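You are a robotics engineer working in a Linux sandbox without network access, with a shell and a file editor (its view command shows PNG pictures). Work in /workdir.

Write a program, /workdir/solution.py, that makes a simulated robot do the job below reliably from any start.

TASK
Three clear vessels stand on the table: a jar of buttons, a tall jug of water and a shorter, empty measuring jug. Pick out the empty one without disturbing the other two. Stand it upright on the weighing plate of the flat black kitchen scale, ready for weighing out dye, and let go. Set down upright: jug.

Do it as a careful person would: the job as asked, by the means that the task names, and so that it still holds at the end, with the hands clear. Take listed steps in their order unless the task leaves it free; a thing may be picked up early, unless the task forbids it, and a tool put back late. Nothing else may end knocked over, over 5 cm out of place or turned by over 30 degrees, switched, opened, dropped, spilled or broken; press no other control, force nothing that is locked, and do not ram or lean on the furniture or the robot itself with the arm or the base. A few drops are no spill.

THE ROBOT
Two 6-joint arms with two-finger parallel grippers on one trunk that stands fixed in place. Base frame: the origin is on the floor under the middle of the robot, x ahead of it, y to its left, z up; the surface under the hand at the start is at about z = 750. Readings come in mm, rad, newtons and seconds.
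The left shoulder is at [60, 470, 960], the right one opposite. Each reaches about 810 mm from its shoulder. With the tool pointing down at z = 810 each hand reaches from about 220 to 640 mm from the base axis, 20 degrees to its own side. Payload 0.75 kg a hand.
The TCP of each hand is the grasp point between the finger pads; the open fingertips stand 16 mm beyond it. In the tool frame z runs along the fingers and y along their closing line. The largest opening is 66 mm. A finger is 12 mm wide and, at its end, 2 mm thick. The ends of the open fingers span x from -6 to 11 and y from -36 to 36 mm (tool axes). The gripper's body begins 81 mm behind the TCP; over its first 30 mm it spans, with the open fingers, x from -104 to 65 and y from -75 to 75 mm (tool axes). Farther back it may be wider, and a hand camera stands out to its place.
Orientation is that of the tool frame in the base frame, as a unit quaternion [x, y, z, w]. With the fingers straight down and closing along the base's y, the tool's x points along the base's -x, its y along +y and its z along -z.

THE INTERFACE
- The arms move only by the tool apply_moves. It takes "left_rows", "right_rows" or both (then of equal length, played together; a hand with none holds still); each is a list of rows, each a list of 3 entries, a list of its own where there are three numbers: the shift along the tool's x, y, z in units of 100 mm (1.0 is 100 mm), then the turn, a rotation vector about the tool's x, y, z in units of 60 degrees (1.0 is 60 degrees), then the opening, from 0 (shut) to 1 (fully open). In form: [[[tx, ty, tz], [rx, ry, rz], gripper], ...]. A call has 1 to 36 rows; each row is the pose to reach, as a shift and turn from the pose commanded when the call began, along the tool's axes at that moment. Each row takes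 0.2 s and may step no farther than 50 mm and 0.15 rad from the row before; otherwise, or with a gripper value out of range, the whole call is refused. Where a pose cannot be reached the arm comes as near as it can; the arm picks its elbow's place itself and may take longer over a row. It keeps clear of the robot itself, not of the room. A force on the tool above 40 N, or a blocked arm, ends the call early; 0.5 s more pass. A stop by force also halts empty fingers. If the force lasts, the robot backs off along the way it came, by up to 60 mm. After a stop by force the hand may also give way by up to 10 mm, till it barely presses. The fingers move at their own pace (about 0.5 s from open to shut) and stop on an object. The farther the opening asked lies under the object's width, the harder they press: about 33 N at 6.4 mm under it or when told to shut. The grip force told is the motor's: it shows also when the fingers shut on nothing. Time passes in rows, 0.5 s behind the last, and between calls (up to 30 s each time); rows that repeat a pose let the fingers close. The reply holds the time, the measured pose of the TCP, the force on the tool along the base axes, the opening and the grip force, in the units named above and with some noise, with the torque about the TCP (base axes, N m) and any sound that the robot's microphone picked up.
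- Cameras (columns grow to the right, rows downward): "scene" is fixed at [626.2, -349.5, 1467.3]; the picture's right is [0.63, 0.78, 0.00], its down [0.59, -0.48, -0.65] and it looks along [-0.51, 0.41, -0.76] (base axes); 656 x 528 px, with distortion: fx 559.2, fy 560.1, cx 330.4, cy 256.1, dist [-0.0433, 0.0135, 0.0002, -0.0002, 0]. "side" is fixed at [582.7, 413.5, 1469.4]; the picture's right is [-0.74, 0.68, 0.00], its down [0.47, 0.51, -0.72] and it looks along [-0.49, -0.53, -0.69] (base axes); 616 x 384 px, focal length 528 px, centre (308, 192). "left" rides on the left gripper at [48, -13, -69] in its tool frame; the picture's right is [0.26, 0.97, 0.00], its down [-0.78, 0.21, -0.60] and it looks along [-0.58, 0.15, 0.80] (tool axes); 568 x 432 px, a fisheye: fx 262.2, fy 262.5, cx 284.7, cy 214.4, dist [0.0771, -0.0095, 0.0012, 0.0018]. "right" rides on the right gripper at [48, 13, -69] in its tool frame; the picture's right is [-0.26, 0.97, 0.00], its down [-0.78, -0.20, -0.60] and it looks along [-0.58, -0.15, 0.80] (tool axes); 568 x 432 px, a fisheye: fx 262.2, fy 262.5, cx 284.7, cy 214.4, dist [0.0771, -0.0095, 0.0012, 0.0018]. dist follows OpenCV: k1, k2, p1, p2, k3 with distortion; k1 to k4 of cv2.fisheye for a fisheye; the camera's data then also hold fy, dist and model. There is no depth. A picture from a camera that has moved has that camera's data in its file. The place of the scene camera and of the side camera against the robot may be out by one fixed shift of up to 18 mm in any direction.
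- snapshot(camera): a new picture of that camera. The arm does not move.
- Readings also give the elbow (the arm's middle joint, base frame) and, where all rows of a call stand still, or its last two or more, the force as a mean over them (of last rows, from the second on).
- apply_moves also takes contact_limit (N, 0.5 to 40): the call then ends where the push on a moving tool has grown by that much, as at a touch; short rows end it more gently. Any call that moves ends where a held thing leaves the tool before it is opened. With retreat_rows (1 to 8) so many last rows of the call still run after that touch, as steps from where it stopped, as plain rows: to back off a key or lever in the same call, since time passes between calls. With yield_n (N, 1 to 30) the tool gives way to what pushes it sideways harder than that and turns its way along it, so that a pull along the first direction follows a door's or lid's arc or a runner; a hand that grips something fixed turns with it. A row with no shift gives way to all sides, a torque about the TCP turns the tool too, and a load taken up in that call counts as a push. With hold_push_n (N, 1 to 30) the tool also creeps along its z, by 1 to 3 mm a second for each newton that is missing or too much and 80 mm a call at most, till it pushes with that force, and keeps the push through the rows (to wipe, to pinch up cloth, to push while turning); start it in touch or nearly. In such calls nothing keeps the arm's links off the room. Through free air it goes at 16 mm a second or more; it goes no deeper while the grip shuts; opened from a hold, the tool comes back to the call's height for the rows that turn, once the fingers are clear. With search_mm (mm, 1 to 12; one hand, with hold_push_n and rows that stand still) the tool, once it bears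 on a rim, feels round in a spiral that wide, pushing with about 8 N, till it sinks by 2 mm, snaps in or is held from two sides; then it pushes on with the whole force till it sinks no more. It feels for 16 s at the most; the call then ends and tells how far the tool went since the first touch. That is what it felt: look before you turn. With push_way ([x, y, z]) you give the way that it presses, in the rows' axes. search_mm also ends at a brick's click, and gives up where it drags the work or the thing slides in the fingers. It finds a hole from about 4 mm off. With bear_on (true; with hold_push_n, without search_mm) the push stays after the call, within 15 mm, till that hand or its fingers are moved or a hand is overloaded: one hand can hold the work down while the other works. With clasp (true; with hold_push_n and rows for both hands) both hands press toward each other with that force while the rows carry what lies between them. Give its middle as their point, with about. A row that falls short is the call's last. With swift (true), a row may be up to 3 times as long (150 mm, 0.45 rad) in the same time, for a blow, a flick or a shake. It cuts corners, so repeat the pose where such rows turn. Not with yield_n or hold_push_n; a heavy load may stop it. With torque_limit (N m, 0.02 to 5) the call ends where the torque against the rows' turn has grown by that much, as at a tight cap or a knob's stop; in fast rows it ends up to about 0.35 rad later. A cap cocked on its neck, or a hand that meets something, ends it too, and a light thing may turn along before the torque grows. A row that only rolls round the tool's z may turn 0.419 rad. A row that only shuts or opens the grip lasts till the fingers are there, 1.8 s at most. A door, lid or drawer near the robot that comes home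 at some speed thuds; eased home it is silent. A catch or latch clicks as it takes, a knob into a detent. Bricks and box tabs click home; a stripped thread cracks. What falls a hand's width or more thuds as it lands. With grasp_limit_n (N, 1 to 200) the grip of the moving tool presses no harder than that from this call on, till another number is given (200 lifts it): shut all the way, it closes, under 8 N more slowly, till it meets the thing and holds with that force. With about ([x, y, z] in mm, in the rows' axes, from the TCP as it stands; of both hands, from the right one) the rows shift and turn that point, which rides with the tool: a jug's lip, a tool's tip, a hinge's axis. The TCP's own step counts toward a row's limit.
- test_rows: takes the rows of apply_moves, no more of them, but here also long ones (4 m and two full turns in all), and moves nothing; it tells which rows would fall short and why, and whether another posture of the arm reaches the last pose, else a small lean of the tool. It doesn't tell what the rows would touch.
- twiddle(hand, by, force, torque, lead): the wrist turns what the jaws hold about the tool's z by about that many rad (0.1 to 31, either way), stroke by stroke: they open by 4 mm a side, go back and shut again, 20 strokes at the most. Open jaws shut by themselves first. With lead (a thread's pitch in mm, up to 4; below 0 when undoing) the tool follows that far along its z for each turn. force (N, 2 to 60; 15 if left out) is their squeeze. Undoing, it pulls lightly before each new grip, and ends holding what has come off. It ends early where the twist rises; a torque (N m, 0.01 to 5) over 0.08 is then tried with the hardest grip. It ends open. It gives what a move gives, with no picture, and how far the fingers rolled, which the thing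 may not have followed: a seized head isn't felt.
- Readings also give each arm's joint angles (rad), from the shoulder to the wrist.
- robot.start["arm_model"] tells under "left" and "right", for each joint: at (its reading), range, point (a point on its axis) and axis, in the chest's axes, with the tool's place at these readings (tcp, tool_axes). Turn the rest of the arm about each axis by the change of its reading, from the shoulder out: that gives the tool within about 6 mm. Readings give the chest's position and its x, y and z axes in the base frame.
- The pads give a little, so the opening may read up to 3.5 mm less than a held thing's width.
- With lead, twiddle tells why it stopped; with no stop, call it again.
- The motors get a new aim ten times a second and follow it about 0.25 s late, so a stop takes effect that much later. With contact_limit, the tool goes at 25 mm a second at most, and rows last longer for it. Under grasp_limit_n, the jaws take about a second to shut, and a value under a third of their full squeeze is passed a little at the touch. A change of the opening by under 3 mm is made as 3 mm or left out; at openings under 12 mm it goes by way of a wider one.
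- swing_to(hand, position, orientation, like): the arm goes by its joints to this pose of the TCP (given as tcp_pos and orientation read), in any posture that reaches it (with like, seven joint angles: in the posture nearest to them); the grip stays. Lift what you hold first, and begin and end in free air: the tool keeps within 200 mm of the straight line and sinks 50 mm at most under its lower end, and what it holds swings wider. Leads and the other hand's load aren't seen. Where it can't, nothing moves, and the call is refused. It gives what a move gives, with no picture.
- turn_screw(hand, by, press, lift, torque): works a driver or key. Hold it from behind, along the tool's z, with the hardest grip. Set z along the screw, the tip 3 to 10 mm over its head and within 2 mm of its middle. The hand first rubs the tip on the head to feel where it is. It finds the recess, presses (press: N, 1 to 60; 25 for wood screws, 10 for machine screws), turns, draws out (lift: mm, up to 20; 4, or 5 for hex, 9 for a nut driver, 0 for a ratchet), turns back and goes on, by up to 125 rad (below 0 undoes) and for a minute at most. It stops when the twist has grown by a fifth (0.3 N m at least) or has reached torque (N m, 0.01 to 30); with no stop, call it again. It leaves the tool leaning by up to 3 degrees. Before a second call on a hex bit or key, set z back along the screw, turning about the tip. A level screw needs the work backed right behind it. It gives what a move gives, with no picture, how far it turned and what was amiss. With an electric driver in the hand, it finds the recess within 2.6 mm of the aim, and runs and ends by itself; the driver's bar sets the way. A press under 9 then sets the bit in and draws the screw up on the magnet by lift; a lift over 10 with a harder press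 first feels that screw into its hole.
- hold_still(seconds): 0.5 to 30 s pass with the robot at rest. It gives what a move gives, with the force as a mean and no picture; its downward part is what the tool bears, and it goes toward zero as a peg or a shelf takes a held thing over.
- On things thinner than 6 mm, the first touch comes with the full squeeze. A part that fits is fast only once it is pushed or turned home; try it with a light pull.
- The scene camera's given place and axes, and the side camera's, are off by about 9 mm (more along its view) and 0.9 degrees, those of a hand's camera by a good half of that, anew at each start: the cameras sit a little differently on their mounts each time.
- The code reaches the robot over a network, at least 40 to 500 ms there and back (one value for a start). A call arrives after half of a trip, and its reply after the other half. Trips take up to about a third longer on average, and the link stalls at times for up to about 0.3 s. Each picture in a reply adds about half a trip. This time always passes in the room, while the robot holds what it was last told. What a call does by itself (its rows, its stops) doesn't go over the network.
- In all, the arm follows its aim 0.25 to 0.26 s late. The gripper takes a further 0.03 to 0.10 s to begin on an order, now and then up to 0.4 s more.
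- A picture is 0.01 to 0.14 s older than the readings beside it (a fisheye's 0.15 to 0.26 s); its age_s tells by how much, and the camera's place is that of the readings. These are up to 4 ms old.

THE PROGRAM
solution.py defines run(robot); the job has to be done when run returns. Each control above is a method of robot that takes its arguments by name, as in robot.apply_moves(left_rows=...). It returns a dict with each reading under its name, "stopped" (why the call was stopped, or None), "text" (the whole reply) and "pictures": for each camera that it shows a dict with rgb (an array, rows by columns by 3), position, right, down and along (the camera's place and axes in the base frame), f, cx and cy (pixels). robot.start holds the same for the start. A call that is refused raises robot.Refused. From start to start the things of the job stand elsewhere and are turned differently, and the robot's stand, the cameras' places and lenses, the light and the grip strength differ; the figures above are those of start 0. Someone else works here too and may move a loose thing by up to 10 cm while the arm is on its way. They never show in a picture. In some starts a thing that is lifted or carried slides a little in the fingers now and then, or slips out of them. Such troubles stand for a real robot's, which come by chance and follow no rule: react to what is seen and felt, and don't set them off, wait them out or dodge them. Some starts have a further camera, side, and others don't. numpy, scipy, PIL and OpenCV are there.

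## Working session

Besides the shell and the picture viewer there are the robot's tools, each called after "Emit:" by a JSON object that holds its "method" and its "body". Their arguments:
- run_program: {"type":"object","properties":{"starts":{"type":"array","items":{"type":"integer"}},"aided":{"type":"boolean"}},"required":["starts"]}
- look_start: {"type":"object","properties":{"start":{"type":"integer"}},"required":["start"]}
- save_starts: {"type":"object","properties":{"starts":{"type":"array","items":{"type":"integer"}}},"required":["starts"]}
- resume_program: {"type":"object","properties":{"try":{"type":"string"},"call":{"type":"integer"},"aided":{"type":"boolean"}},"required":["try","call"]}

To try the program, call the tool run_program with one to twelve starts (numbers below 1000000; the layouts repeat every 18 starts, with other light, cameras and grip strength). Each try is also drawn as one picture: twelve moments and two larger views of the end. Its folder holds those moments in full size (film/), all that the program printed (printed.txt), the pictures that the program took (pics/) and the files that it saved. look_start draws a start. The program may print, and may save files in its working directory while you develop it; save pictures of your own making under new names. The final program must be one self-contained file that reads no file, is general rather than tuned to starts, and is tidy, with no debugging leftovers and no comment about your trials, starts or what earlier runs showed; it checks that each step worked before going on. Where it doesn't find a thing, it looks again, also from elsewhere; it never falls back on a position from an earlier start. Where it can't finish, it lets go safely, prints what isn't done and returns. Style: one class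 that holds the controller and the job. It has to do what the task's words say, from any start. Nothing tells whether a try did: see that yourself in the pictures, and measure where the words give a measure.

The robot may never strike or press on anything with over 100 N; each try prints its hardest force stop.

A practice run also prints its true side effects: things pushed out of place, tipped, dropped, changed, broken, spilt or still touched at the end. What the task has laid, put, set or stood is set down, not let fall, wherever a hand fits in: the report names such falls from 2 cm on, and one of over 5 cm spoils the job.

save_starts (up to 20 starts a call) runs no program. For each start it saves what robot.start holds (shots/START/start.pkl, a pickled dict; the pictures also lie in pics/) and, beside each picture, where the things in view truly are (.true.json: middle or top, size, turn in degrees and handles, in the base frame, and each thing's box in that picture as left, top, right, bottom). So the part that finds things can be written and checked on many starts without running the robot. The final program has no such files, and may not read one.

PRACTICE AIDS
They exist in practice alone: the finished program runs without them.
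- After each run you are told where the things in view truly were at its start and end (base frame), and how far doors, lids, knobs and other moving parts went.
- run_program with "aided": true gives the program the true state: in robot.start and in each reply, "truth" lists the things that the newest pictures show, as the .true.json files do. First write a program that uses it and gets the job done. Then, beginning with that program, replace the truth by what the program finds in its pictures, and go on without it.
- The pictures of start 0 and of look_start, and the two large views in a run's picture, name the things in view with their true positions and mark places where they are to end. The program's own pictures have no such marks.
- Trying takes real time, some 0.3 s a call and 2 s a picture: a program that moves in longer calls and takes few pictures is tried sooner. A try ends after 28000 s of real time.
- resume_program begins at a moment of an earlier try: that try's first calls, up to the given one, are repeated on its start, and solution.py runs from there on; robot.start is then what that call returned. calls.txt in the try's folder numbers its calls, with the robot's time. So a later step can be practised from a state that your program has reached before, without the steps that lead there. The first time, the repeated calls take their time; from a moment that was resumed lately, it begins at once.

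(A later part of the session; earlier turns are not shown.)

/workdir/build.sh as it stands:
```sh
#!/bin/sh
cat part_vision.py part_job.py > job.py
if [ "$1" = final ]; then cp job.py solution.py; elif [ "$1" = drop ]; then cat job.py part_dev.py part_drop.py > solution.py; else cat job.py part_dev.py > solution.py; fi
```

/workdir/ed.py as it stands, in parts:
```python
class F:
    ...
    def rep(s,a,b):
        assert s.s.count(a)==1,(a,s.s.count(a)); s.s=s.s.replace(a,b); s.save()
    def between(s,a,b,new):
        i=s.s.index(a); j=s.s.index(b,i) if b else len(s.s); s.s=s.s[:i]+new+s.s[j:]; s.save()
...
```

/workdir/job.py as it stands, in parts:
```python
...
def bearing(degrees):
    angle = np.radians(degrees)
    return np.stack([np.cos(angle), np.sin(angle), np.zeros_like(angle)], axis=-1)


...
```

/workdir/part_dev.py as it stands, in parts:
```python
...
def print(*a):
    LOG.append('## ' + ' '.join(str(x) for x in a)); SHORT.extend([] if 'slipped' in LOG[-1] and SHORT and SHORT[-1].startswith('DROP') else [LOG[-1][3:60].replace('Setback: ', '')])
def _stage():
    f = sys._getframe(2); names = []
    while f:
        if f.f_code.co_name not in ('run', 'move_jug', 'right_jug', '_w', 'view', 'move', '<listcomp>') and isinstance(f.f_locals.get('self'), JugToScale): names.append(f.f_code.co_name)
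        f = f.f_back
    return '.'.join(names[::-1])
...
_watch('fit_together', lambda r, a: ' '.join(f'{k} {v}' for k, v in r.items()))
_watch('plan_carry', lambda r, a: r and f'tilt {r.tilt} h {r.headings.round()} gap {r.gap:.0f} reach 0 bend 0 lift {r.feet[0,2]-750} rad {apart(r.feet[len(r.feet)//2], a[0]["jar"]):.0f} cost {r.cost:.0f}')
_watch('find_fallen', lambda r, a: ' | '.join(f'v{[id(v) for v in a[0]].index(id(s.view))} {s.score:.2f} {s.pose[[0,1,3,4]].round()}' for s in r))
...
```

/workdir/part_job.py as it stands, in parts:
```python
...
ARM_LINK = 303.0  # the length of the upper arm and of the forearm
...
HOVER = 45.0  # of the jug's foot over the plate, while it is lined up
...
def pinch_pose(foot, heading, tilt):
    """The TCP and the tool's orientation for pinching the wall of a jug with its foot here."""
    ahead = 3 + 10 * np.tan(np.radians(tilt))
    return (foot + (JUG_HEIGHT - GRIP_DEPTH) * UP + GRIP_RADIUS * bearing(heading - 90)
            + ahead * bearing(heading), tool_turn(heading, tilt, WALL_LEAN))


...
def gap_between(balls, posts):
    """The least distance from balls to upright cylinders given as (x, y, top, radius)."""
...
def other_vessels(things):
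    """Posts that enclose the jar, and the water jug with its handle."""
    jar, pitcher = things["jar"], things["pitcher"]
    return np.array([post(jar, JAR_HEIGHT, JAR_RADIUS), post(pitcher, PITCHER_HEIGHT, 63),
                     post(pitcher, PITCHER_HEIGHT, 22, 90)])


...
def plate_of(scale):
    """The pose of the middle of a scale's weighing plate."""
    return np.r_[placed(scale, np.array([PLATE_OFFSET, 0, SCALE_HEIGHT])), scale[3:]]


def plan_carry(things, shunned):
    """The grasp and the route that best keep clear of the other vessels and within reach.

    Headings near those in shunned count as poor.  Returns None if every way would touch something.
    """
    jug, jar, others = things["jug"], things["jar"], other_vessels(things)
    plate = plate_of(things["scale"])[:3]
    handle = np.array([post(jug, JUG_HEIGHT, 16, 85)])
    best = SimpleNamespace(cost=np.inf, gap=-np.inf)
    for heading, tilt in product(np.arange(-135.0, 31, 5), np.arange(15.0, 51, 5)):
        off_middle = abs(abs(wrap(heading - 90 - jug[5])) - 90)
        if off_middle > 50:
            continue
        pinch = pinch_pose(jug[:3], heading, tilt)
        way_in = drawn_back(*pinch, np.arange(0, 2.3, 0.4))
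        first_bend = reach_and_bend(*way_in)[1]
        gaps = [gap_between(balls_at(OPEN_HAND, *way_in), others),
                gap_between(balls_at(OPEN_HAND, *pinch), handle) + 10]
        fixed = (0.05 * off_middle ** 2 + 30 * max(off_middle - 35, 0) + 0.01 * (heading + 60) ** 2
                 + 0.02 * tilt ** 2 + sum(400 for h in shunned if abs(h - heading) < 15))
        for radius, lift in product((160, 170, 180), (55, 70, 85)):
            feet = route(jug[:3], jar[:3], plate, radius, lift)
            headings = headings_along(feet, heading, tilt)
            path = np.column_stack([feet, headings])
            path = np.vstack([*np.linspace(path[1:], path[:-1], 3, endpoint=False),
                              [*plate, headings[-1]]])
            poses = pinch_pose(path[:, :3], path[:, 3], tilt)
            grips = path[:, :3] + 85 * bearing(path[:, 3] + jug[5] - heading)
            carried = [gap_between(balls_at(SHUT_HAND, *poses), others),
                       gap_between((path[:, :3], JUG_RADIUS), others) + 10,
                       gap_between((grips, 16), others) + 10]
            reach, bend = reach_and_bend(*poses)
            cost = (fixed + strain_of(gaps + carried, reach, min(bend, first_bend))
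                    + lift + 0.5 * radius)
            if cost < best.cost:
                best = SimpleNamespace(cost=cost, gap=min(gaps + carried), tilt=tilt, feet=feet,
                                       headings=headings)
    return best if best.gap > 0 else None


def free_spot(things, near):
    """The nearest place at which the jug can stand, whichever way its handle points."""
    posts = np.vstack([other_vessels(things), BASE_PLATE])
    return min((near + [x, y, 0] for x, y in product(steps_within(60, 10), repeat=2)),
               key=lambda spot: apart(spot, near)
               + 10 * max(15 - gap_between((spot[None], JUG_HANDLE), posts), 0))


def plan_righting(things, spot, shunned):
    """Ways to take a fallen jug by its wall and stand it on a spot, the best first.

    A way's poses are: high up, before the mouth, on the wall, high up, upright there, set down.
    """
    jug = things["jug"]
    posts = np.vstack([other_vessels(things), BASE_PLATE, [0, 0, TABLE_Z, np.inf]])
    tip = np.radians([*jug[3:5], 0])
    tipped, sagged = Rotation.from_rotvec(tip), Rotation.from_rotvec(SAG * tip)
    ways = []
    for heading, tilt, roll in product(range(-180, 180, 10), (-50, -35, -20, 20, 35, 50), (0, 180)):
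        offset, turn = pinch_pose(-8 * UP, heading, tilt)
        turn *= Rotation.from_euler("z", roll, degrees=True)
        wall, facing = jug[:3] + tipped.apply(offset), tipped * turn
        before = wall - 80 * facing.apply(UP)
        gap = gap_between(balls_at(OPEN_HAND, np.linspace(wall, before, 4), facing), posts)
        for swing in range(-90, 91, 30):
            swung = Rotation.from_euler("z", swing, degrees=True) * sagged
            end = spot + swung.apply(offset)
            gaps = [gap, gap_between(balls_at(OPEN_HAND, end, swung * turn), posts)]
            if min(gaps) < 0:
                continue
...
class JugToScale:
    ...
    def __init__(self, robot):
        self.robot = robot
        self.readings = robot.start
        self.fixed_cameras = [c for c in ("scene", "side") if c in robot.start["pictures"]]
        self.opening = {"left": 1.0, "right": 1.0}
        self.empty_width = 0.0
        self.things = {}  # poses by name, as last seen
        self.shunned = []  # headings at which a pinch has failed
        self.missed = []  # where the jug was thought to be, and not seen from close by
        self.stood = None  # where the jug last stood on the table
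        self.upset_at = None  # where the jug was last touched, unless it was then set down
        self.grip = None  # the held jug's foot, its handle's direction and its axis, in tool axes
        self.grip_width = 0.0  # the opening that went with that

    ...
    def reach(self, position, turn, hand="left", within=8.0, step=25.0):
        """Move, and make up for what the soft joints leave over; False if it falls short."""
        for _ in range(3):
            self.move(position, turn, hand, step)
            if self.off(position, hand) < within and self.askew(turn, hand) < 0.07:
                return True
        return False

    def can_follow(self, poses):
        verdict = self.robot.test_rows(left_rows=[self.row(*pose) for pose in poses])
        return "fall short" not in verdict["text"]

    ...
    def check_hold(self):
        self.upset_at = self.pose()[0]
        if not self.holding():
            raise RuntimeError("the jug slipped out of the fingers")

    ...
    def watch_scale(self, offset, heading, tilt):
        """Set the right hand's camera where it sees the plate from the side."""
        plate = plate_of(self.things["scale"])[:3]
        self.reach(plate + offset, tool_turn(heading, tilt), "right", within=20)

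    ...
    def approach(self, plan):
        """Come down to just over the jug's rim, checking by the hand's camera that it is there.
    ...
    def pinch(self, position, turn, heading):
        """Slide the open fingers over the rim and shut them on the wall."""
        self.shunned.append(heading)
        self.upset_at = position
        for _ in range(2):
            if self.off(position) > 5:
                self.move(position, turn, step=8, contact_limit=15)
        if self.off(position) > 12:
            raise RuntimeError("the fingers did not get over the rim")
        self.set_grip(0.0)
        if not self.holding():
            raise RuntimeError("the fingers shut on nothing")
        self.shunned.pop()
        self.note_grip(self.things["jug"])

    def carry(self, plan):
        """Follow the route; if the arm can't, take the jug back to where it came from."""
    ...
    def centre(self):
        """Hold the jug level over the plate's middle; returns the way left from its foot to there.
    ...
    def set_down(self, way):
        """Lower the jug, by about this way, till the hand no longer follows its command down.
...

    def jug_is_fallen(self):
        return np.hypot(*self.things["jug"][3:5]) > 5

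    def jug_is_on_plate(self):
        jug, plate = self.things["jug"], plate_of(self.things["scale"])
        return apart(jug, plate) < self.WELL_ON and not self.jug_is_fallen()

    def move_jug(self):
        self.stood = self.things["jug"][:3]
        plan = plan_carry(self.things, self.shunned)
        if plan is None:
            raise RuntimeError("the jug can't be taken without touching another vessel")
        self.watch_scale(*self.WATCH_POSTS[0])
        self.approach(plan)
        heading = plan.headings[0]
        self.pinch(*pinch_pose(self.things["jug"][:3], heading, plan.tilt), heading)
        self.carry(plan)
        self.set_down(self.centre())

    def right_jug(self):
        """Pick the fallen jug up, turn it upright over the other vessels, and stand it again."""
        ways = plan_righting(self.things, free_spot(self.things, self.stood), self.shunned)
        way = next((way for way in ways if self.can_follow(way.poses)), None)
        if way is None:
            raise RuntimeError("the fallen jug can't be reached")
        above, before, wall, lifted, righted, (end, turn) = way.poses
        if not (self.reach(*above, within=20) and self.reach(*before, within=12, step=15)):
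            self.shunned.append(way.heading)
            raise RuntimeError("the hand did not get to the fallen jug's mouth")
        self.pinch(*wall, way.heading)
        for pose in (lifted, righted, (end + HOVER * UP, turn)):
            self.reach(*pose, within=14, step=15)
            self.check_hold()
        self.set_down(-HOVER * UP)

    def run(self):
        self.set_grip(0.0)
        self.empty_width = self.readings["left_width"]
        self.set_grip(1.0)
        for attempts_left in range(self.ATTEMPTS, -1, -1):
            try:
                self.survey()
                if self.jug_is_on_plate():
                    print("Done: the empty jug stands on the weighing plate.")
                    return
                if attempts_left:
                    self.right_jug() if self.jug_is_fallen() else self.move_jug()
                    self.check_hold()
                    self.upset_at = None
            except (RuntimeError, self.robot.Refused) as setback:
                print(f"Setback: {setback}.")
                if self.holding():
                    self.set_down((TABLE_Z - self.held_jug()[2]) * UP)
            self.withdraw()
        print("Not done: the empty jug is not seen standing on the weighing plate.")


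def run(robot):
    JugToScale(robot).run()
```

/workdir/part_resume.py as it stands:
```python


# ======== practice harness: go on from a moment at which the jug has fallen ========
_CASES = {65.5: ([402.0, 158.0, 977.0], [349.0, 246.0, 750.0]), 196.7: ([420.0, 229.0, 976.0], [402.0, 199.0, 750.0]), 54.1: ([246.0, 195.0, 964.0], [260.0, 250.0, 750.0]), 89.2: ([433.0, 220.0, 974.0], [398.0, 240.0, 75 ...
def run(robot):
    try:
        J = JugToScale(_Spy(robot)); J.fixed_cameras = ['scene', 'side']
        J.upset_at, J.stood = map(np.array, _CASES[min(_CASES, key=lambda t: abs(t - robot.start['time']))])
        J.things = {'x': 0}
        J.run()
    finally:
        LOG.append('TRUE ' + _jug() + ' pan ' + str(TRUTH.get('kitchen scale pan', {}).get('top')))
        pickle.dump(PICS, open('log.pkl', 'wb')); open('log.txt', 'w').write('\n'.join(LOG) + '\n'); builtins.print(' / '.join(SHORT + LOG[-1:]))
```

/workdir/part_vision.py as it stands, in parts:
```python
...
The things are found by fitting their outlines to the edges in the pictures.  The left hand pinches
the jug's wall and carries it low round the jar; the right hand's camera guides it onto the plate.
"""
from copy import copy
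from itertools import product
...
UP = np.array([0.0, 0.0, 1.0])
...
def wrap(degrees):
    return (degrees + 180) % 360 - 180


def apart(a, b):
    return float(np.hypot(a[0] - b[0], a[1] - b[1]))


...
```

```bash
cd /workdir && cp part_job.py part_job_v29.py && cp part_vision.py part_vision_v29.py && cat > tidy8.py <<'EOF'
from ed import F
f = F('part_job.py')
f.rep('''def plan_carry(things, shunned):''', '''def is_fallen(jug):
    return np.hypot(*jug[3:5]) > 5


def off_side(jug, heading):
    """Degrees from where this heading pinches the wall to halfway between handle and spout."""
    return abs(abs(wrap(heading - 90 - jug[5])) - 90)


def plan_carry(things, shunned):''')
f.rep('''    best = SimpleNamespace(cost=np.inf, gap=-np.inf)
    for heading, tilt in product(np.arange(-135.0, 31, 5), np.arange(15.0, 51, 5)):
        off_middle = abs(abs(wrap(heading - 90 - jug[5])) - 90)
        if off_middle > 50:
            continue
''', '''    plans = []
    for heading, tilt in product(np.arange(-135.0, 31, 5), np.arange(15.0, 51, 5)):
        aside = off_side(jug, heading)
        if aside > 50:
            continue
''')
f.rep('''        fixed = (0.05 * off_middle ** 2 + 30 * max(off_middle - 35, 0) + 0.01 * (heading + 60) ** 2
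''', '''        fixed = (0.05 * aside ** 2 + 30 * max(aside - 35, 0) + 0.01 * (heading + 60) ** 2
''')
f.rep('''            if cost < best.cost:
                best = SimpleNamespace(cost=cost, gap=min(gaps + carried), tilt=tilt, feet=feet,
                                       headings=headings)
    return best if best.gap > 0 else None
''', '''            plans.append(SimpleNamespace(cost=cost, gap=min(gaps + carried), tilt=tilt, feet=feet,
                                         headings=headings))
    best = min(plans, key=lambda plan: plan.cost)
    return best if best.gap > 5 else None
''')
f.rep('''    Headings near those in shunned count as poor.  Returns None if every way would touch something.
''', '''    Headings near those in shunned count as poor.  Returns None if even the best way is too tight.
''')
f.rep('''def plan_righting(things, spot, shunned):
    """Ways to take a fallen jug by its wall and stand it on a spot, the best first.
''', '''def plan_rescue(things, spot, shunned):
    """Ways to take a fallen or hemmed-in jug by its wall and stand it on a spot, the best first.
''')
f.rep('''(0, 180)):
        offset, turn = pinch_pose''', '''(0, 180)):
        if not is_fallen(jug) and off_side(jug, heading) > 40:
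            continue
        offset, turn = pinch_pose''')
f.rep('''        self.stood = None  # where the jug last stood on the table
''', '''        self.home = None  # where the jug was first pinched
''')
f.between('''    def jug_is_fallen(self):''', '''    def run(self):''', '''    def jug_is_on_plate(self):
        jug, plate = self.things["jug"], plate_of(self.things["scale"])
        return apart(jug, plate) < self.WELL_ON and not is_fallen(jug)

    def rescue_jug(self):
        """Lift the jug over the other vessels, turn it upright, and stand it where it first was."""
        spot = free_spot(self.things, self.things["jug"][:3] if self.home is None else self.home)
        ways = plan_rescue(self.things, spot, self.shunned)
        way = next((way for way in ways if self.can_follow(way.poses)), None)
        if way is None:
            raise RuntimeError("the jug can't be reached without touching something else")
        above, before, wall, lifted, righted, (end, turn) = way.poses
        if not (self.reach(*above, within=20) and self.reach(*before, within=12, step=15)):
            self.shunned.append(way.heading)
            raise RuntimeError("the hand did not get to the jug's mouth")
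        self.pinch(*wall, way.heading)
        for pose in (lifted, righted, (end + HOVER * UP, turn)):
            self.reach(*pose, within=14, step=15)
            self.check_hold()
        self.set_down(-HOVER * UP)

    def move_jug(self):
        """Take the jug to the plate or, if it is fallen or hemmed in, back into the open."""
        plan = None if is_fallen(self.things["jug"]) else plan_carry(self.things, self.shunned)
        if plan is None:
            self.rescue_jug()
        else:
            self.watch_scale(*self.WATCH_POSTS[0])
            self.approach(plan)
            heading = plan.headings[0]
            self.pinch(*pinch_pose(self.things["jug"][:3], heading, plan.tilt), heading)
            self.carry(plan)
            self.set_down(self.centre())
        self.check_hold()
        self.upset_at = None

''')
f.rep('''                    self.right_jug() if self.jug_is_fallen() else self.move_jug()
                    self.check_hold()
                    self.upset_at = None
''', '''                    self.move_jug()
''')
f.rep('''        self.upset_at = position
''', '''        self.upset_at = position
        if self.home is None:
            self.home = self.things["jug"][:3]
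''')
g = F('part_vision.py')
g.rep('''the jug's wall and carries it low round the jar; the right hand's camera guides it onto the plate.
''', '''the jug's wall and carries it low round the jar; the right hand's camera guides it onto the plate.
A jug that has slipped out of the fingers is sought anew, and stood up again if it has fallen over.
''')
EOF
cat ed.py; python3 tidy8.py; sed -i "s/plan_righting/plan_rescue/; s/'right_jug'/'rescue_jug'/" part_dev.py; sed -i 's/J.stood/J.home/' part_resume.py; diff part_job_v29.py part_job.py | head -150; cat plans1.py
```

```text
class F:
    def __init__(s,n): s.n=n; s.s=open(n).read()
    def rep(s,a,b):
        assert s.s.count(a)==1,(a,s.s.count(a)); s.s=s.s.replace(a,b); s.save()
    def between(s,a,b,new):
        i=s.s.index(a); j=s.s.index(b,i) if b else len(s.s); s.s=s.s[:i]+new+s.s[j:]; s.save()
    def save(s): open(s.n,'w').write(s.s)
118a119,127
> def is_fallen(jug):
>     return np.hypot(*jug[3:5]) > 5
> 
> 
> def off_side(jug, heading):
>     """Degrees from where this heading pinches the wall to halfway between handle and spout."""
>     return abs(abs(wrap(heading - 90 - jug[5])) - 90)
> 
> 
122c131
<     Headings near those in shunned count as poor.  Returns None if every way would touch something.
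---
>     Headings near those in shunned count as poor.  Returns None if even the best way is too tight.
127c136
<     best = SimpleNamespace(cost=np.inf, gap=-np.inf)
---
>     plans = []
129,130c138,139
<         off_middle = abs(abs(wrap(heading - 90 - jug[5])) - 90)
<         if off_middle > 50:
---
>         aside = off_side(jug, heading)
>         if aside > 50:
137c146
<         fixed = (0.05 * off_middle ** 2 + 30 * max(off_middle - 35, 0) + 0.01 * (heading + 60) ** 2
---
>         fixed = (0.05 * aside ** 2 + 30 * max(aside - 35, 0) + 0.01 * (heading + 60) ** 2
153,156c162,165
<             if cost < best.cost:
<                 best = SimpleNamespace(cost=cost, gap=min(gaps + carried), tilt=tilt, feet=feet,
<                                        headings=headings)
<     return best if best.gap > 0 else None
---
>             plans.append(SimpleNamespace(cost=cost, gap=min(gaps + carried), tilt=tilt, feet=feet,
>                                          headings=headings))
>     best = min(plans, key=lambda plan: plan.cost)
>     return best if best.gap > 5 else None
167,168c176,177
< def plan_righting(things, spot, shunned):
<     """Ways to take a fallen jug by its wall and stand it on a spot, the best first.
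---
> def plan_rescue(things, spot, shunned):
>     """Ways to take a fallen or hemmed-in jug by its wall and stand it on a spot, the best first.
177a187,188
>         if not is_fallen(jug) and off_side(jug, heading) > 40:
>             continue
227c238
<         self.stood = None  # where the jug last stood on the table
---
>         self.home = None  # where the jug was first pinched
395a407,408
>         if self.home is None:
>             self.home = self.things["jug"][:3]
469,471d481
<     def jug_is_fallen(self):
<         return np.hypot(*self.things["jug"][3:5]) > 5
< 
474c484
<         return apart(jug, plate) < self.WELL_ON and not self.jug_is_fallen()
---
>         return apart(jug, plate) < self.WELL_ON and not is_fallen(jug)
476,490c486,489
<     def move_jug(self):
<         self.stood = self.things["jug"][:3]
<         plan = plan_carry(self.things, self.shunned)
<         if plan is None:
<             raise RuntimeError("the jug can't be taken without touching another vessel")
<         self.watch_scale(*self.WATCH_POSTS[0])
<         self.approach(plan)
<         heading = plan.headings[0]
<         self.pinch(*pinch_pose(self.things["jug"][:3], heading, plan.tilt), heading)
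<         self.carry(plan)
<         self.set_down(self.centre())
< 
<     def right_jug(self):
<         """Pick the fallen jug up, turn it upright over the other vessels, and stand it again."""
<         ways = plan_righting(self.things, free_spot(self.things, self.stood), self.shunned)
---
>     def rescue_jug(self):
>         """Lift the jug over the other vessels, turn it upright, and stand it where it first was."""
>         spot = free_spot(self.things, self.things["jug"][:3] if self.home is None else self.home)
>         ways = plan_rescue(self.things, spot, self.shunned)
493c492
<             raise RuntimeError("the fallen jug can't be reached")
---
>             raise RuntimeError("the jug can't be reached without touching something else")
497c496
<             raise RuntimeError("the hand did not get to the fallen jug's mouth")
---
>             raise RuntimeError("the hand did not get to the jug's mouth")
503a503,517
>     def move_jug(self):
>         """Take the jug to the plate or, if it is fallen or hemmed in, back into the open."""
>         plan = None if is_fallen(self.things["jug"]) else plan_carry(self.things, self.shunned)
>         if plan is None:
>             self.rescue_jug()
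>         else:
>             self.watch_scale(*self.WATCH_POSTS[0])
>             self.approach(plan)
>             heading = plan.headings[0]
>             self.pinch(*pinch_pose(self.things["jug"][:3], heading, plan.tilt), heading)
>             self.carry(plan)
>             self.set_down(self.centre())
>         self.check_hold()
>         self.upset_at = None
> 
515,517c529
<                     self.right_jug() if self.jug_is_fallen() else self.move_jug()
<                     self.check_hold()
<                     self.upset_at = None
---
>                     self.move_jug()
import glob,re,numpy as np, job as N, solution_v24 as O
np.set_printoptions(suppress=True, precision=0, linewidth=220)
seen=set(); n=0
for f in sorted(glob.glob('runs/01[2-6]*/log.txt')+glob.glob('runs/02*/log.txt')):
    for l in open(f):
        if 'fit_together' in l and 'pitcher' in l:
            T={k:np.array(v.split(),float) for k,v in re.findall(r'(\w+) \[([^\]]*)\]',l.split('s]',1)[1])}
            key=tuple((T['jug'][[0,1,5]]/15).round())
            if key in seen or T['jug'][2]>756 or np.hypot(*T['jug'][3:5])>3 or T['jug'][1]>330: continue
            seen.add(key); a,b=O.plan_carry(T,[]),N.plan_carry(T,[]); n+=1
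            d=lambda p: p and (p.tilt,p.headings[0],round(p.gap))
            if d(a)!=d(b):
                bend=a and O.reach_and_bend(*O.drawn_back(*O.pinch_pose(T['jug'][:3],a.headings[0],a.tilt),np.arange(0,2.3,.4)))
                print(f[5:-8],T['jug'][[0,1,5]],*(np.array(d(p),float) if p else None for p in (a,b)),np.array(bend))
print(n)
```

```bash
cd /workdir && ./build.sh && cat > plans2.py <<'EOF'
import sys, numpy as np, job as N
np.set_printoptions(suppress=True, precision=0, linewidth=220)
rng=np.random.default_rng(int(sys.argv[1]) if len(sys.argv)>1 else 0)
res=[]
for i in range(130):
    jx,jy=rng.choice([340,340,400]),rng.uniform(-15,85)
    T=dict(jar=np.r_[jx,jy,750,0,0,0.],pitcher=np.r_[jx,jy+382,750,0,0,0.],scale=np.r_[jx-20,jy-180,750,0,0,0.])
    while True:
        p=np.r_[rng.uniform(230,520),jy+rng.uniform(-40,300),750,0,0,rng.uniform(-180,180)]
        h=p[:3]+85*N.bearing(p[5]); o=N.other_vessels(T)
        if N.gap_between((p[None,:3],N.JUG_RADIUS),o)>3 and N.gap_between((h[None],16),o)>3 and (p[0]>jx or p[1]>jy+60): break
    T['jug']=p
    a=N.plan_carry(T,[])
    res.append(a.gap if a else -1)
    if a is None:
        home=np.r_[jx-60,jy+190,750]; spot=N.free_spot(T,home); w=N.plan_rescue(T,spot,[])
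        print('jug rel',p[:2]-[jx,jy],round(p[5]),'jar',np.r_[jx,jy],'ways',len(w),w and (round(w[0].cost),w[0].heading,np.array(w[0].poses[2][1].apply(N.UP)*100)),flush=True)
res=np.array(res); print(len(res),(res<0).sum(),(res<10).sum(),(res<15).sum())
EOF
cat par.sh; (python3 plans2.py 1 > o1.txt & python3 plans2.py 2 > o2.txt; wait); cat o1.txt o2.txt
```

```text
#!/bin/sh
f=$1; shift
OMP_NUM_THREADS=1 python $f 0 "$@" > o1.txt 2>&1 &
OMP_NUM_THREADS=1 python $f 1 "$@" > o2.txt 2>&1; wait; cat o1.txt o2.txt
jug rel [101.  84.] -19 jar [340.  69.] ways 601 (35, -180, array([ 57.,  -6., -82.]))
jug rel [ 65. 253.] 84 jar [340.  22.] ways 603 (85, -60, array([ 23., -26., -94.]))
jug rel [ 19. 166.] -168 jar [400.  11.] ways 644 (56, -170, array([ 57.,   4., -82.]))
jug rel [-83. 287.] 91 jar [340.  -9.] ways 620 (12, -50, array([ 27., -22., -94.]))
jug rel [116. -33.] -121 jar [340.  14.] ways 582 (2527, 90, array([ -4., -77., -64.]))
jug rel [178. -26.] 118 jar [340.  -2.] ways 811 (337, 150, array([ 64., -42., -64.]))
jug rel [128.  26.] 149 jar [340.  45.] ways 644 (65, 150, array([ 47., -34., -82.]))
130 7 11 13
jug rel [109. -35.] 104 jar [400.  -4.] ways 603 (1978, 120, array([ 34., -69., -64.]))
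jug rel [89. 89.] -39 jar [340.   9.] ways 517 (35, -180, array([ 57.,  -6., -82.]))
jug rel [119. -27.] -28 jar [400.  -6.] ways 693 (1472, 130, array([ 46., -62., -64.]))
jug rel [ 89. 187.] -122 jar [340.  -2.] ways 792 (108, -90, array([  7., -34., -94.]))
jug rel [ 85. 175.] -155 jar [400.  31.] ways 831 (89, -160, array([ 56.,  14., -82.]))
130 5 9 19
```

```bash
cd /workdir && cat > tidy9.py <<'EOF'
from ed import F
f = F('part_job.py')
f.rep('''            plans.append(SimpleNamespace(cost=cost, gap=min(gaps + carried), tilt=tilt, feet=feet,
                                         headings=headings))
    best = min(plans, key=lambda plan: plan.cost)
    return best if best.gap > 5 else None
''', '''            if min(gaps + carried) > 5:
                plans.append(SimpleNamespace(cost=cost, tilt=tilt, feet=feet, headings=headings))
    return min(plans, key=lambda plan: plan.cost, default=None)
''')
f.rep('Returns None if even the best way is too tight.', 'Returns None if every way is too tight.')
EOF
python3 tidy9.py; ./build.sh; sed -i 's/SimpleNamespace(cost=cost, tilt=tilt,/SimpleNamespace(cost=cost, gap=min(gaps+carried), reach=reach, bend=min(bend,first_bend), tilt=tilt,/' job.py
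sed -i 's/    if a is None:/    if a and (a.reach>596 or a.bend<8 or a.gap<10): print("  plan", p[:2]-[jx,jy],round(p[5]),np.r_[jx,jy], np.r_[a.cost,a.gap,a.reach,a.bend,a.tilt,a.headings[0]])\n    if a is None:/' plans2.py; (python3 plans2.py 1 > o1.txt & python3 plans2.py 2 > o2.txt; wait); cat o1.txt o2.txt; python3 - <<'EOF'
import glob,re,numpy as np, job as N
np.set_printoptions(suppress=True, precision=0, linewidth=220)
seen=set()
for f in sorted(glob.glob('runs/01[2-9]*/log.txt')):
    for l in open(f):
        if 'fit_together' in l and 'pitcher' in l:
            T={k:np.array(v.split(),float) for k,v in re.findall(r'(\w+) \[([^\]]*)\]',l.split('s]',1)[1])}
            k=int(f.split('start')[1].split('/')[0])%18
            if k not in seen:
                seen.add(k); a=N.plan_carry(T,[]); print(k,T['jug'][[0,1,5]],T['jar'][:2],np.r_[a.cost,a.gap,a.reach,a.bend,a.tilt,a.headings[0]])
            break
EOF
```

```text
  plan [ 97. 241.] 139 [400.   0.] [1163.   21.  601.   15.   50.  -20.]
  plan [-78. 195.] -116 [400.  -9.] [1430.   21.  608.   15.   50.  -95.]
  plan [ 51. 197.] -134 [400.   9.] [1763.    7.  593.   31.   50.   30.]
  plan [101.  84.] -19 [340.  69.] [2586.    8.  613.   63.   20.   30.]
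  plan [-23. 227.] -74 [400.  -7.] [1375.   21.  606.   13.   50.  -60.]
  plan [ 19. 166.] -168 [400.  11.] [2706.    8.  623.   49.   35. -130.]
  plan [-83. 287.] 91 [340.  -9.] [2054.    5.  596.   21.   40.  -90.]
  plan [ 64. 228.] 150 [400. -12.] [1493.   21.  609.   15.   50.  -20.]
  plan [ 33. 138.] -8 [340.   9.] [1084.    6.  572.   12.   45.  -45.]
  plan [-123.  110.] -22 [400. -11.] [1767.   21.  609.   10.   50.   15.]
  plan [112.  18.] 41 [400.  13.] [1772.    9.  604.   30.   50. -130.]
  plan [116. -33.] -121 [340.  14.] [8650.   10.  692.   72.   30.   10.]
  plan [178. -26.] 118 [340.  -2.] [2183.   10.  606.   27.   50.  -15.]
  plan [-140.  138.] 128 [400. -11.] [1850.   21.  609.    7.   50.  -45.]
  plan [136. 202.] -108 [340.   8.] [ 965.    6.  573.   33.   45. -120.]
  plan [ 48. 200.] -113 [400.  -1.] [1869.   15.  601.   17.   50.  -65.]
  plan [128.  26.] 149 [340.  45.] [1693.    5.  593.   35.   40.   10.]
130 0 9 13
  plan [-28. 171.] 1 [400.   3.] [1140.   21.  597.   10.   50.  -10.]
  plan [-82. 169.] -77 [400. -14.] [1580.   21.  612.   12.   50.  -75.]
jug rel [109. -35.] 104 jar [400.  -4.] ways 603 (1978, 120, array([ 34., -69., -64.]))
  plan [-88. 126.] 141 [400.  -7.] [1663.   21.  605.    8.   50.  -10.]
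  plan [-125.  107.] 35 [400.   2.] [1123.   21.  599.   18.   50. -130.]
  plan [136. -23.] 8 [340.  20.] [1162.    9.  582.   39.   40. -135.]
  plan [89. 89.] -39 [340.   9.] [1512.    7.  581.   29.   40.  -85.]
  plan [-20. 257.] -107 [340.  32.] [1195.    6.  574.   16.   35.  -65.]
  plan [ 43. 174.] -176 [400.  73.] [1013.    9.  566.   17.   45.  -20.]
  plan [-166.  268.] -95 [400.   5.] [995.  21. 596.  13.  50. -90.]
  plan [-127.  274.] 53 [400.  -5.] [1676.   12.  604.   18.   50.   30.]
  plan [-114.  242.] -46 [400.  -6.] [1322.   21.  605.   12.   50.  -70.]
  plan [ 26. 154.] 123 [400. -13.] [1633.   18.  610.   16.   50.  -65.]
  plan [119. -27.] -28 [400.  -6.] [6412.    6.  673.   60.   40.   -5.]
  plan [-20. 168.] 122 [400.   5.] [1115.   18.  596.   14.   50.  -65.]
  plan [-128.  115.] 148 [400.   0.] [1500.   28.  611.   13.   45.  -20.]
  plan [ 68. 171.] 161 [400.  -4.] [1495.   17.  604.   13.   50.  -30.]
  plan [ 58. 189.] 161 [400. -11.] [1541.   21.  608.   15.   50.  -20.]
  plan [ 47. 191.] 59 [340.  19.] [843.   8. 564.  31.  45.  30.]
  plan [-97. 169.] 119 [400.  -7.] [1516.   18.  605.   11.   50.  -70.]
  plan [ 35. 139.] -148 [400.   2.] [1363.   14.  598.   30.   50. -125.]
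  plan [-63. 201.] 66 [400.  -6.] [1317.   21.  604.   16.   50.  -90.]
  plan [ 85. 175.] -155 [400.  31.] [1647.    9.  597.   41.   40.   15.]
  plan [ 99. 106.] -108 [400.  -2.] [1191.   21.  602.   31.   50. -100.]
130 1 8 19
12 [264. 304.  -5.] [347. 106.] [168.  32. 555.  40.  20. -15.]
2 [273. 205.  46.] [341.  43.] [ 252.   32.  557.   27.   40. -110.]
3 [261. 152.  24.] [350. -15.] [785.  19. 586.  12.  50.  20.]
4 [ 342.  256. -140.] [344.  47.] [587.  21. 577.  47.  30.  30.]
5 [346. 279.  12.] [393.  97.] [236.  26. 556.  27.  35.   0.]
6 [ 351.  244. -183.] [345.  39.] [247.  28. 559.  16.  45. -10.]
7 [271. 236.  -1.] [352.  94.] [196.  26. 554.  35.  25. -10.]
8 [293. 211.  89.] [394.  36.] [432.  20. 569.  12.  50. -75.]
9 [284. 194.  74.] [341.  47.] [216.  33. 554.  24.  40. -95.]
10 [280. 271.  77.] [397.  95.] [214.  30. 552.  24.  40. -90.]
11 [339. 284. 133.] [347.  91.] [157.  27. 553.  23.  25. -45.]
13 [265. 256. -19.] [348.  47.] [213.  34. 557.  20.  40. -25.]
```

```bash
cd /workdir && python3 - <<'EOF'
from ed import F
f = F('part_job.py')
f.rep("if min(gaps + carried) > 5:", "if min(gaps + carried) > 5 and reach < 2 * ARM_LINK:")
f.rep('Returns None if every way is too tight.', 'Returns None if all are too tight or too far.')
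EOF
sed -i "s/gap {r.gap:.0f} reach 0 bend 0 //" part_dev.py; awk 'length>100' part_job.py part_vision.py
for r in 029_start235 029_start236; do grep -n -A3 "^DROP" runs/$r/log.txt | grep -E "DROP|withdraw" | cut -c1-110 | tail -12; done; head -5 runs/029_start235/calls.txt
```

```text
95-190.4 l withdraw.reach n5 [ 310.   64. 1025.] e[-1.1  0.8  0.2] r[-0.1 -0.  -0.2] F[ 1. -0. -9.] w65.9 g0.1
148:DROP open at [297.  53. 946.] JUG [317.6  95.4 750. ] y-22 t0 JAR[-1. -1.  0.]t0
151-298.0 l withdraw n5 [298.  53. 973.] e[-0.2  2.3 -3.7] r[ 0.4 -0.   0.2] F[  1.   2. -10.] w65.7 g0.0 q[ 0
183:DROP open at [280.  40. 965.] JUG [300.1  89.2 751. ] y-17 t0 JAR[-1. -2.  0.]t0
185-360.9 l withdraw n5 [280.  40. 977.] e[-0.8 -0.1 -1.7] r[ 0.2  0.1 -0.4] F[ 0.  0. -9.] w65.9 g0.0 q[ 0.1 
186-362.9 l withdraw.reach n5 [ 280.   40. 1025.] e[0.1 0.9 0.1] r[ 0.2 -0.3  0.2] F[ 1.  0. -9.] w65.9 g0.0 q
242:DROP open at [368. 123. 968.] JUG [374.7 100.1 750. ] y-39 t0 JAR[-1. -2.  0.]t0
244-475.0 l withdraw n5 [368. 123. 980.] e[ 0.9 -0.1 -9.1] r[0.8 0.9 0.2] F[-3.  2. -8.] w65.5 g0.0 q[ 0.   2.
245-476.9 l withdraw.reach n5 [ 368.  123. 1028.] e[-0.4  0.5 -4.2] r[ 0.2  0.4 -0.1] F[  0.  -1. -10.] w65.5 
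279:DROP open at [446.  26. 956.] JUG [448.6  31.5 750. ] y-31 t0 JAR[-1. -2.  0.]t0
281-548.2 l withdraw n5 [446.  26. 968.] e[ 0.4 -0.3 -9.3] r[0.5 0.3 0. ] F[-8.  7. -5.] w65.9 g0.1 q[ 0.4  1.
282-550.2 l withdraw.reach n5 [ 446.   26. 1016.] e[  1.4  -0.6 -11.2] r[1.1 1.1 0.1] F[-2.  0. -9.] w65.9 g0.
37-71.2 l withdraw.reach n5 [ 367.  178. 1029.] e[ 1.5 -0.4 -3.1] r[0.4 0.5 0.2] F[  1.  -1. -10.] w66.0 g0.1 
72:DROP open at [451.  64. 956.] JUG [500.2  59.6 750. ] y83 t0 JAR[ 2. -2.  0.]t0
74-143.2 l withdraw n5 [451.  64. 968.] e[  0.1   0.1 -10.1] r[0.5 0.5 0.2] F[-6.  5. -7.] w66.0 g0.0 q[ 0.4  
75-144.9 l withdraw.reach n5 [ 451.   64. 1016.] e[  0.    0.  -10.3] r[0.8 1.  0.3] F[ 4. -2. -8.] w66.0 g0.0
106:DROP open at [446.  62. 940.] JUG [480.4  76.7 750. ] y-37 t0 JAR[ 2. -2.  0.]t0
109-211.7 l withdraw n5 [446.  63. 969.] e[ 0.3 -0.2  0. ] r[0. 0. 0.] F[ 3. -2. -8.] w66.0 g0.1 q[ 0.5  1.3  
266:DROP open at [427.  86. 937.] JUG [464.5  61.4 750. ] y-59 t0 JAR[ 2. -2.  0.]t0
268-547.2 l withdraw n5 [427.  86. 949.] e[ 0.1  0.8 -3. ] r[ 0.  -0.2  0.1] F[ 1. -1. -8.] w66.0 g0.0 q[ 0.5 
269-548.8 l withdraw.reach n5 [427.  86. 997.] e[ 0.1 -0.2 -0.8] r[-0.1  0.1 -0.2] F[-1.  0. -8.] w66.0 g0.0 q
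304:DROP weak at [ 393. -116.  965.] JUG [529.5   3.8 730. ] y-72 t86 JAR[ 2. -2.  0.]t0
306-622.0 l withdraw n5 [ 393. -116.  977.] e[-0.2  0.6 -7.9] r[ 0.5  0.1 -0.2] F[-7. 11. -6.] w65.8 g0.1 q[ 0
307-623.6 l withdraw.reach n5 [ 393. -116. 1025.] e[ 1.5 -0.9 -7.6] r[0.5 0.5 0.4] F[-3.  4. -8.] w65.8 g0.1 q
1 2.1 s apply_moves
2 4.0 s apply_moves
3 7.2 s apply_moves
4 7.5 s snapshot
5 10.4 s apply_moves
```

```bash
cd /workdir && grep -E " (55[0-3]\.[0-9]) s" runs/029_start235/calls.txt; grep -E " (21[0-7]\.[0-9]) s" runs/029_start236/calls.txt; sed -n 109,112p runs/029_start236/log.txt | cut -c1-60;  sed -n 282,284p runs/029_start235/log.txt | cut -c1-60
python3 - <<'EOF'
from ed import F
f=F('part_resume.py')
f.rep("58.9: (", "552.0: ([446, 26, 956], [294, 189, 750]), 215.0: ([446, 62, 940], [272, 204, 750]), 58.9: (")
f.rep("J.fixed_cameras = ['scene', 'side']", "J.fixed_cameras = CAMS")
f.rep("def run(robot):", "CAMS = ['scene', 'side']\ndef run(robot):")
EOF
grep -c " side " runs/029_start235/log.txt runs/029_start236/log.txt
cat part_vision.py part_job.py part_dev.py part_resume.py > solution.py
```

```text
201 550.2 s apply_moves
202 552.1 s apply_moves
79 210.0 s apply_moves
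80 211.7 s apply_moves
81 213.3 s apply_moves
82 215.0 s apply_moves
211.7 l withdraw n5 [446.  63. 969.] e[ 0.3 -0.2  0. ] r[0. 
213.3 l withdraw.reach n5 [ 446.   63. 1017.] e[ 0.6 -0.   0
215.0 l withdraw.reach n5 [ 459.  112. 1082.] e[-2.4  0.9  2
219.9 l survey.view_from.reach n21 [ 300.  390. 1150.] e[-2.
550.2 l withdraw.reach n5 [ 446.   26. 1016.] e[  1.4  -0.6 
552.1 l withdraw.reach n5 [ 424.   71. 1081.] e[-0.4 -0.4  5
556.1 l survey.view_from.reach n16 [ 300.  390. 1150.] e[-1.
runs/029_start235/log.txt:13
runs/029_start236/log.txt:14
```

Emit:
{"method": "resume_program", "body": {"try": "029_start235", "call": 202, "aided": true}}

```text
start 235: the program ran to its end; ended at 974 s after 166 calls; force stops 0; side effects: none; picture: runs/030_start235/film.png
truly, at the start (base frame, mm): dye jug middle [288.0, 178.0, 822.0], turned -83.0 degrees; kitchen scale pan top [338.0, -190.0, 768.0], turned -90.0 degrees; lid middle [340.0, -10.0, 917.0], turned -90.0 degrees; water jug middle [364.0, 370.0, 855.0], turned 0.0 degrees; row counter count key middle [459.0, 164.0, 771.0], slid to -0.0 (shut 0.0, open 2.0); row counter reset key middle [459.0, 130.0, 771.0], slid to -0.0 (shut 0.0, open 2.0); row counter middle [470.0, 150.0, 759.0], turned -90.0 degrees; button jar middle [340.0, -10.0, 832.0], turned -90.0 degrees; kitchen scale middle [320.0, -190.0, 759.0], turned -90.0 degrees; kitchen scale tare button middle [234.0, -245.0, 769.0], slid to -0.0 (shut 0.0, open 2.0); button middle [352.0, 11.0, 757.0], turned 50.0 degrees; button middle [328.0, 11.0, 757.0], turned 100.0 degrees; button middle [328.0, -31.0, 757.0], turned -160.0 degrees; red yarn sample card middle [480.0, 340.0, 751.0], turned -92.0 degrees; button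 middle [352.0, -31.0, 757.0], turned -110.0 degrees; knot of waste yarn middle [559.0, 278.0, 757.0]
truly, at the end (base frame, mm): dye jug middle [301.0, 186.0, 822.0], turned -20.0 degrees; kitchen scale pan top [338.0, -190.0, 768.0], turned -90.0 degrees; warp beam middle [533.0, -288.0, 764.0], turned to -0.0 degrees (shut 0.0, open -14.0); lid middle [339.0, -12.0, 917.0], turned -88.0 degrees; kitchen scale middle [320.0, -190.0, 759.0], turned -90.0 degrees; kitchen scale tare button middle [234.0, -245.0, 769.0], slid to -0.0 (shut 0.0, open 2.0); water jug middle [364.0, 370.0, 855.0], turned 0.0 degrees; grooved heddle bar middle [633.0, -313.0, 781.0], turned 166.0 degrees; warp thread middle [676.0, -356.0, 773.0]; warp thread middle [677.0, -350.0, 773.0]; warp thread middle [678.0, -346.0, 773.0]; warp thread middle [679.0, -362.0, 773.0]; warp thread middle [680.0, -340.0, 773.0]; warp thread middle [681.0, -335.0, 773.0]; warp thread middle [683.0, -330.0, 773.0]; warp thread middle [682.0, -369.0, 773.0]
truly, parts that move: row counter count key slides from 0 (shut) to 2 (open) mm: -0 at the start, -0 to -0 on the way, -0 at the end; row counter reset key slides from 0 (shut) to 2 (open) mm: -0 at the start, -0 to -0 on the way, -0 at the end; kitchen scale tare button slides from 0 (shut) to 2 (open) mm: -0 at the start, -0 to -0 on the way, -0 at the end; warp beam turns from 0 (shut) to -14 (open) degrees: -0 at the start, -0 to -0 on the way, -0 at the end; warp beam wing nut turns from 0 (shut) to 180 (open) degrees: 0 at the start, 0 to 0 on the way, 0 at the end
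the fingers did not get over the rim. / the fingers did not get over the rim. / the fingers did not get over the rim. / the fingers did not get over the rim. / the jug is not seen where it stood. / the jug slipped out of the fingers. / the jug is not seen where it stood. / the jug is not seen where it stood. / Not done: the empty jug is not seen standing on the weigh / TRUE JUG [287.4 191.  750. ] y-20 t0 pan [338.0, -190.0, 768.0]
```

Emit:
{"method": "resume_program", "body": {"try": "029_start236", "call": 82, "aided": true}}

```text
start 236: the program ran to its end; ended at 442 s after 101 calls; force stops 0; side effects: none; picture: runs/031_start236/film.png
truly, at the start (base frame, mm): dye jug middle [283.0, 213.0, 822.0], turned 45.0 degrees; kitchen scale pan top [338.0, -140.0, 768.0], turned -90.0 degrees; lid middle [340.0, 40.0, 917.0], turned -90.0 degrees; button jar middle [340.0, 40.0, 832.0], turned -90.0 degrees; kitchen scale middle [320.0, -140.0, 759.0], turned -90.0 degrees; button middle [328.0, 61.0, 757.0], turned 100.0 degrees; button middle [352.0, 19.0, 757.0], turned -110.0 degrees; button middle [352.0, 61.0, 757.0], turned 50.0 degrees; button middle [328.0, 19.0, 757.0], turned -160.0 degrees; button middle [316.0, 40.0, 757.0], turned 150.0 degrees; button middle [340.0, 40.0, 757.0], turned 0.0 degrees; row counter reset key middle [459.0, 180.0, 771.0], slid to -0.0 (shut 0.0, open 2.0); button middle [364.0, 40.0, 757.0], turned -60.0 degrees; kitchen scale tare button middle [234.0, -195.0, 769.0], slid to -0.0 (shut 0.0, open 2.0); row counter count key middle [459.0, 214.0, 771.0], slid to -0.0 (shut 0.0, open 2.0); row counter middle [470.0, 200.0, 759.0], turned -90.0 degrees
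truly, at the end (base frame, mm): dye jug middle [332.0, -150.0, 840.0], turned -104.0 degrees; kitchen scale pan top [338.0, -140.0, 768.0], turned -90.0 degrees; lid middle [342.0, 38.0, 917.0], turned -93.0 degrees; warp beam middle [533.0, -238.0, 764.0], turned to -0.0 degrees (shut 0.0, open -14.0); kitchen scale middle [320.0, -140.0, 759.0], turned -90.0 degrees; kitchen scale tare button middle [234.0, -195.0, 769.0], slid to -0.0 (shut 0.0, open 2.0); grooved heddle bar middle [633.0, -262.0, 781.0], turned 166.0 degrees; button jar middle [342.0, 38.0, 832.0], turned -93.0 degrees; water jug middle [364.0, 420.0, 855.0], turned 0.0 degrees; warp thread middle [676.0, -306.0, 773.0]; warp thread middle [677.0, -300.0, 773.0]; warp thread middle [678.0, -296.0, 773.0]; warp thread middle [679.0, -312.0, 773.0]; warp thread middle [680.0, -290.0, 773.0]; warp thread middle [681.0, -285.0, 773.0]; warp thread middle [682.0, -319.0, 773.0]
truly, parts that move: row counter reset key slides from 0 (shut) to 2 (open) mm: -0 at the start, -0 to -0 on the way, -0 at the end; kitchen scale tare button slides from 0 (shut) to 2 (open) mm: -0 at the start, -0 to -0 on the way, -0 at the end; row counter count key slides from 0 (shut) to 2 (open) mm: -0 at the start, -0 to -0 on the way, -0 at the end; warp beam wing nut turns from 0 (shut) to 180 (open) degrees: 0 at the start, 0 to 0 on the way, 0 at the end; warp beam turns from 0 (shut) to -14 (open) degrees: -0 at the start, -0 to -0 on the way, -0 at the end
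the jug is not seen where it stood. / Done: the empty jug stands on the weighing plate. / TRUE JUG [ 335.5 -135.9  768. ] y-104 t0 pan [338.0, -140.0, 768.0]
```

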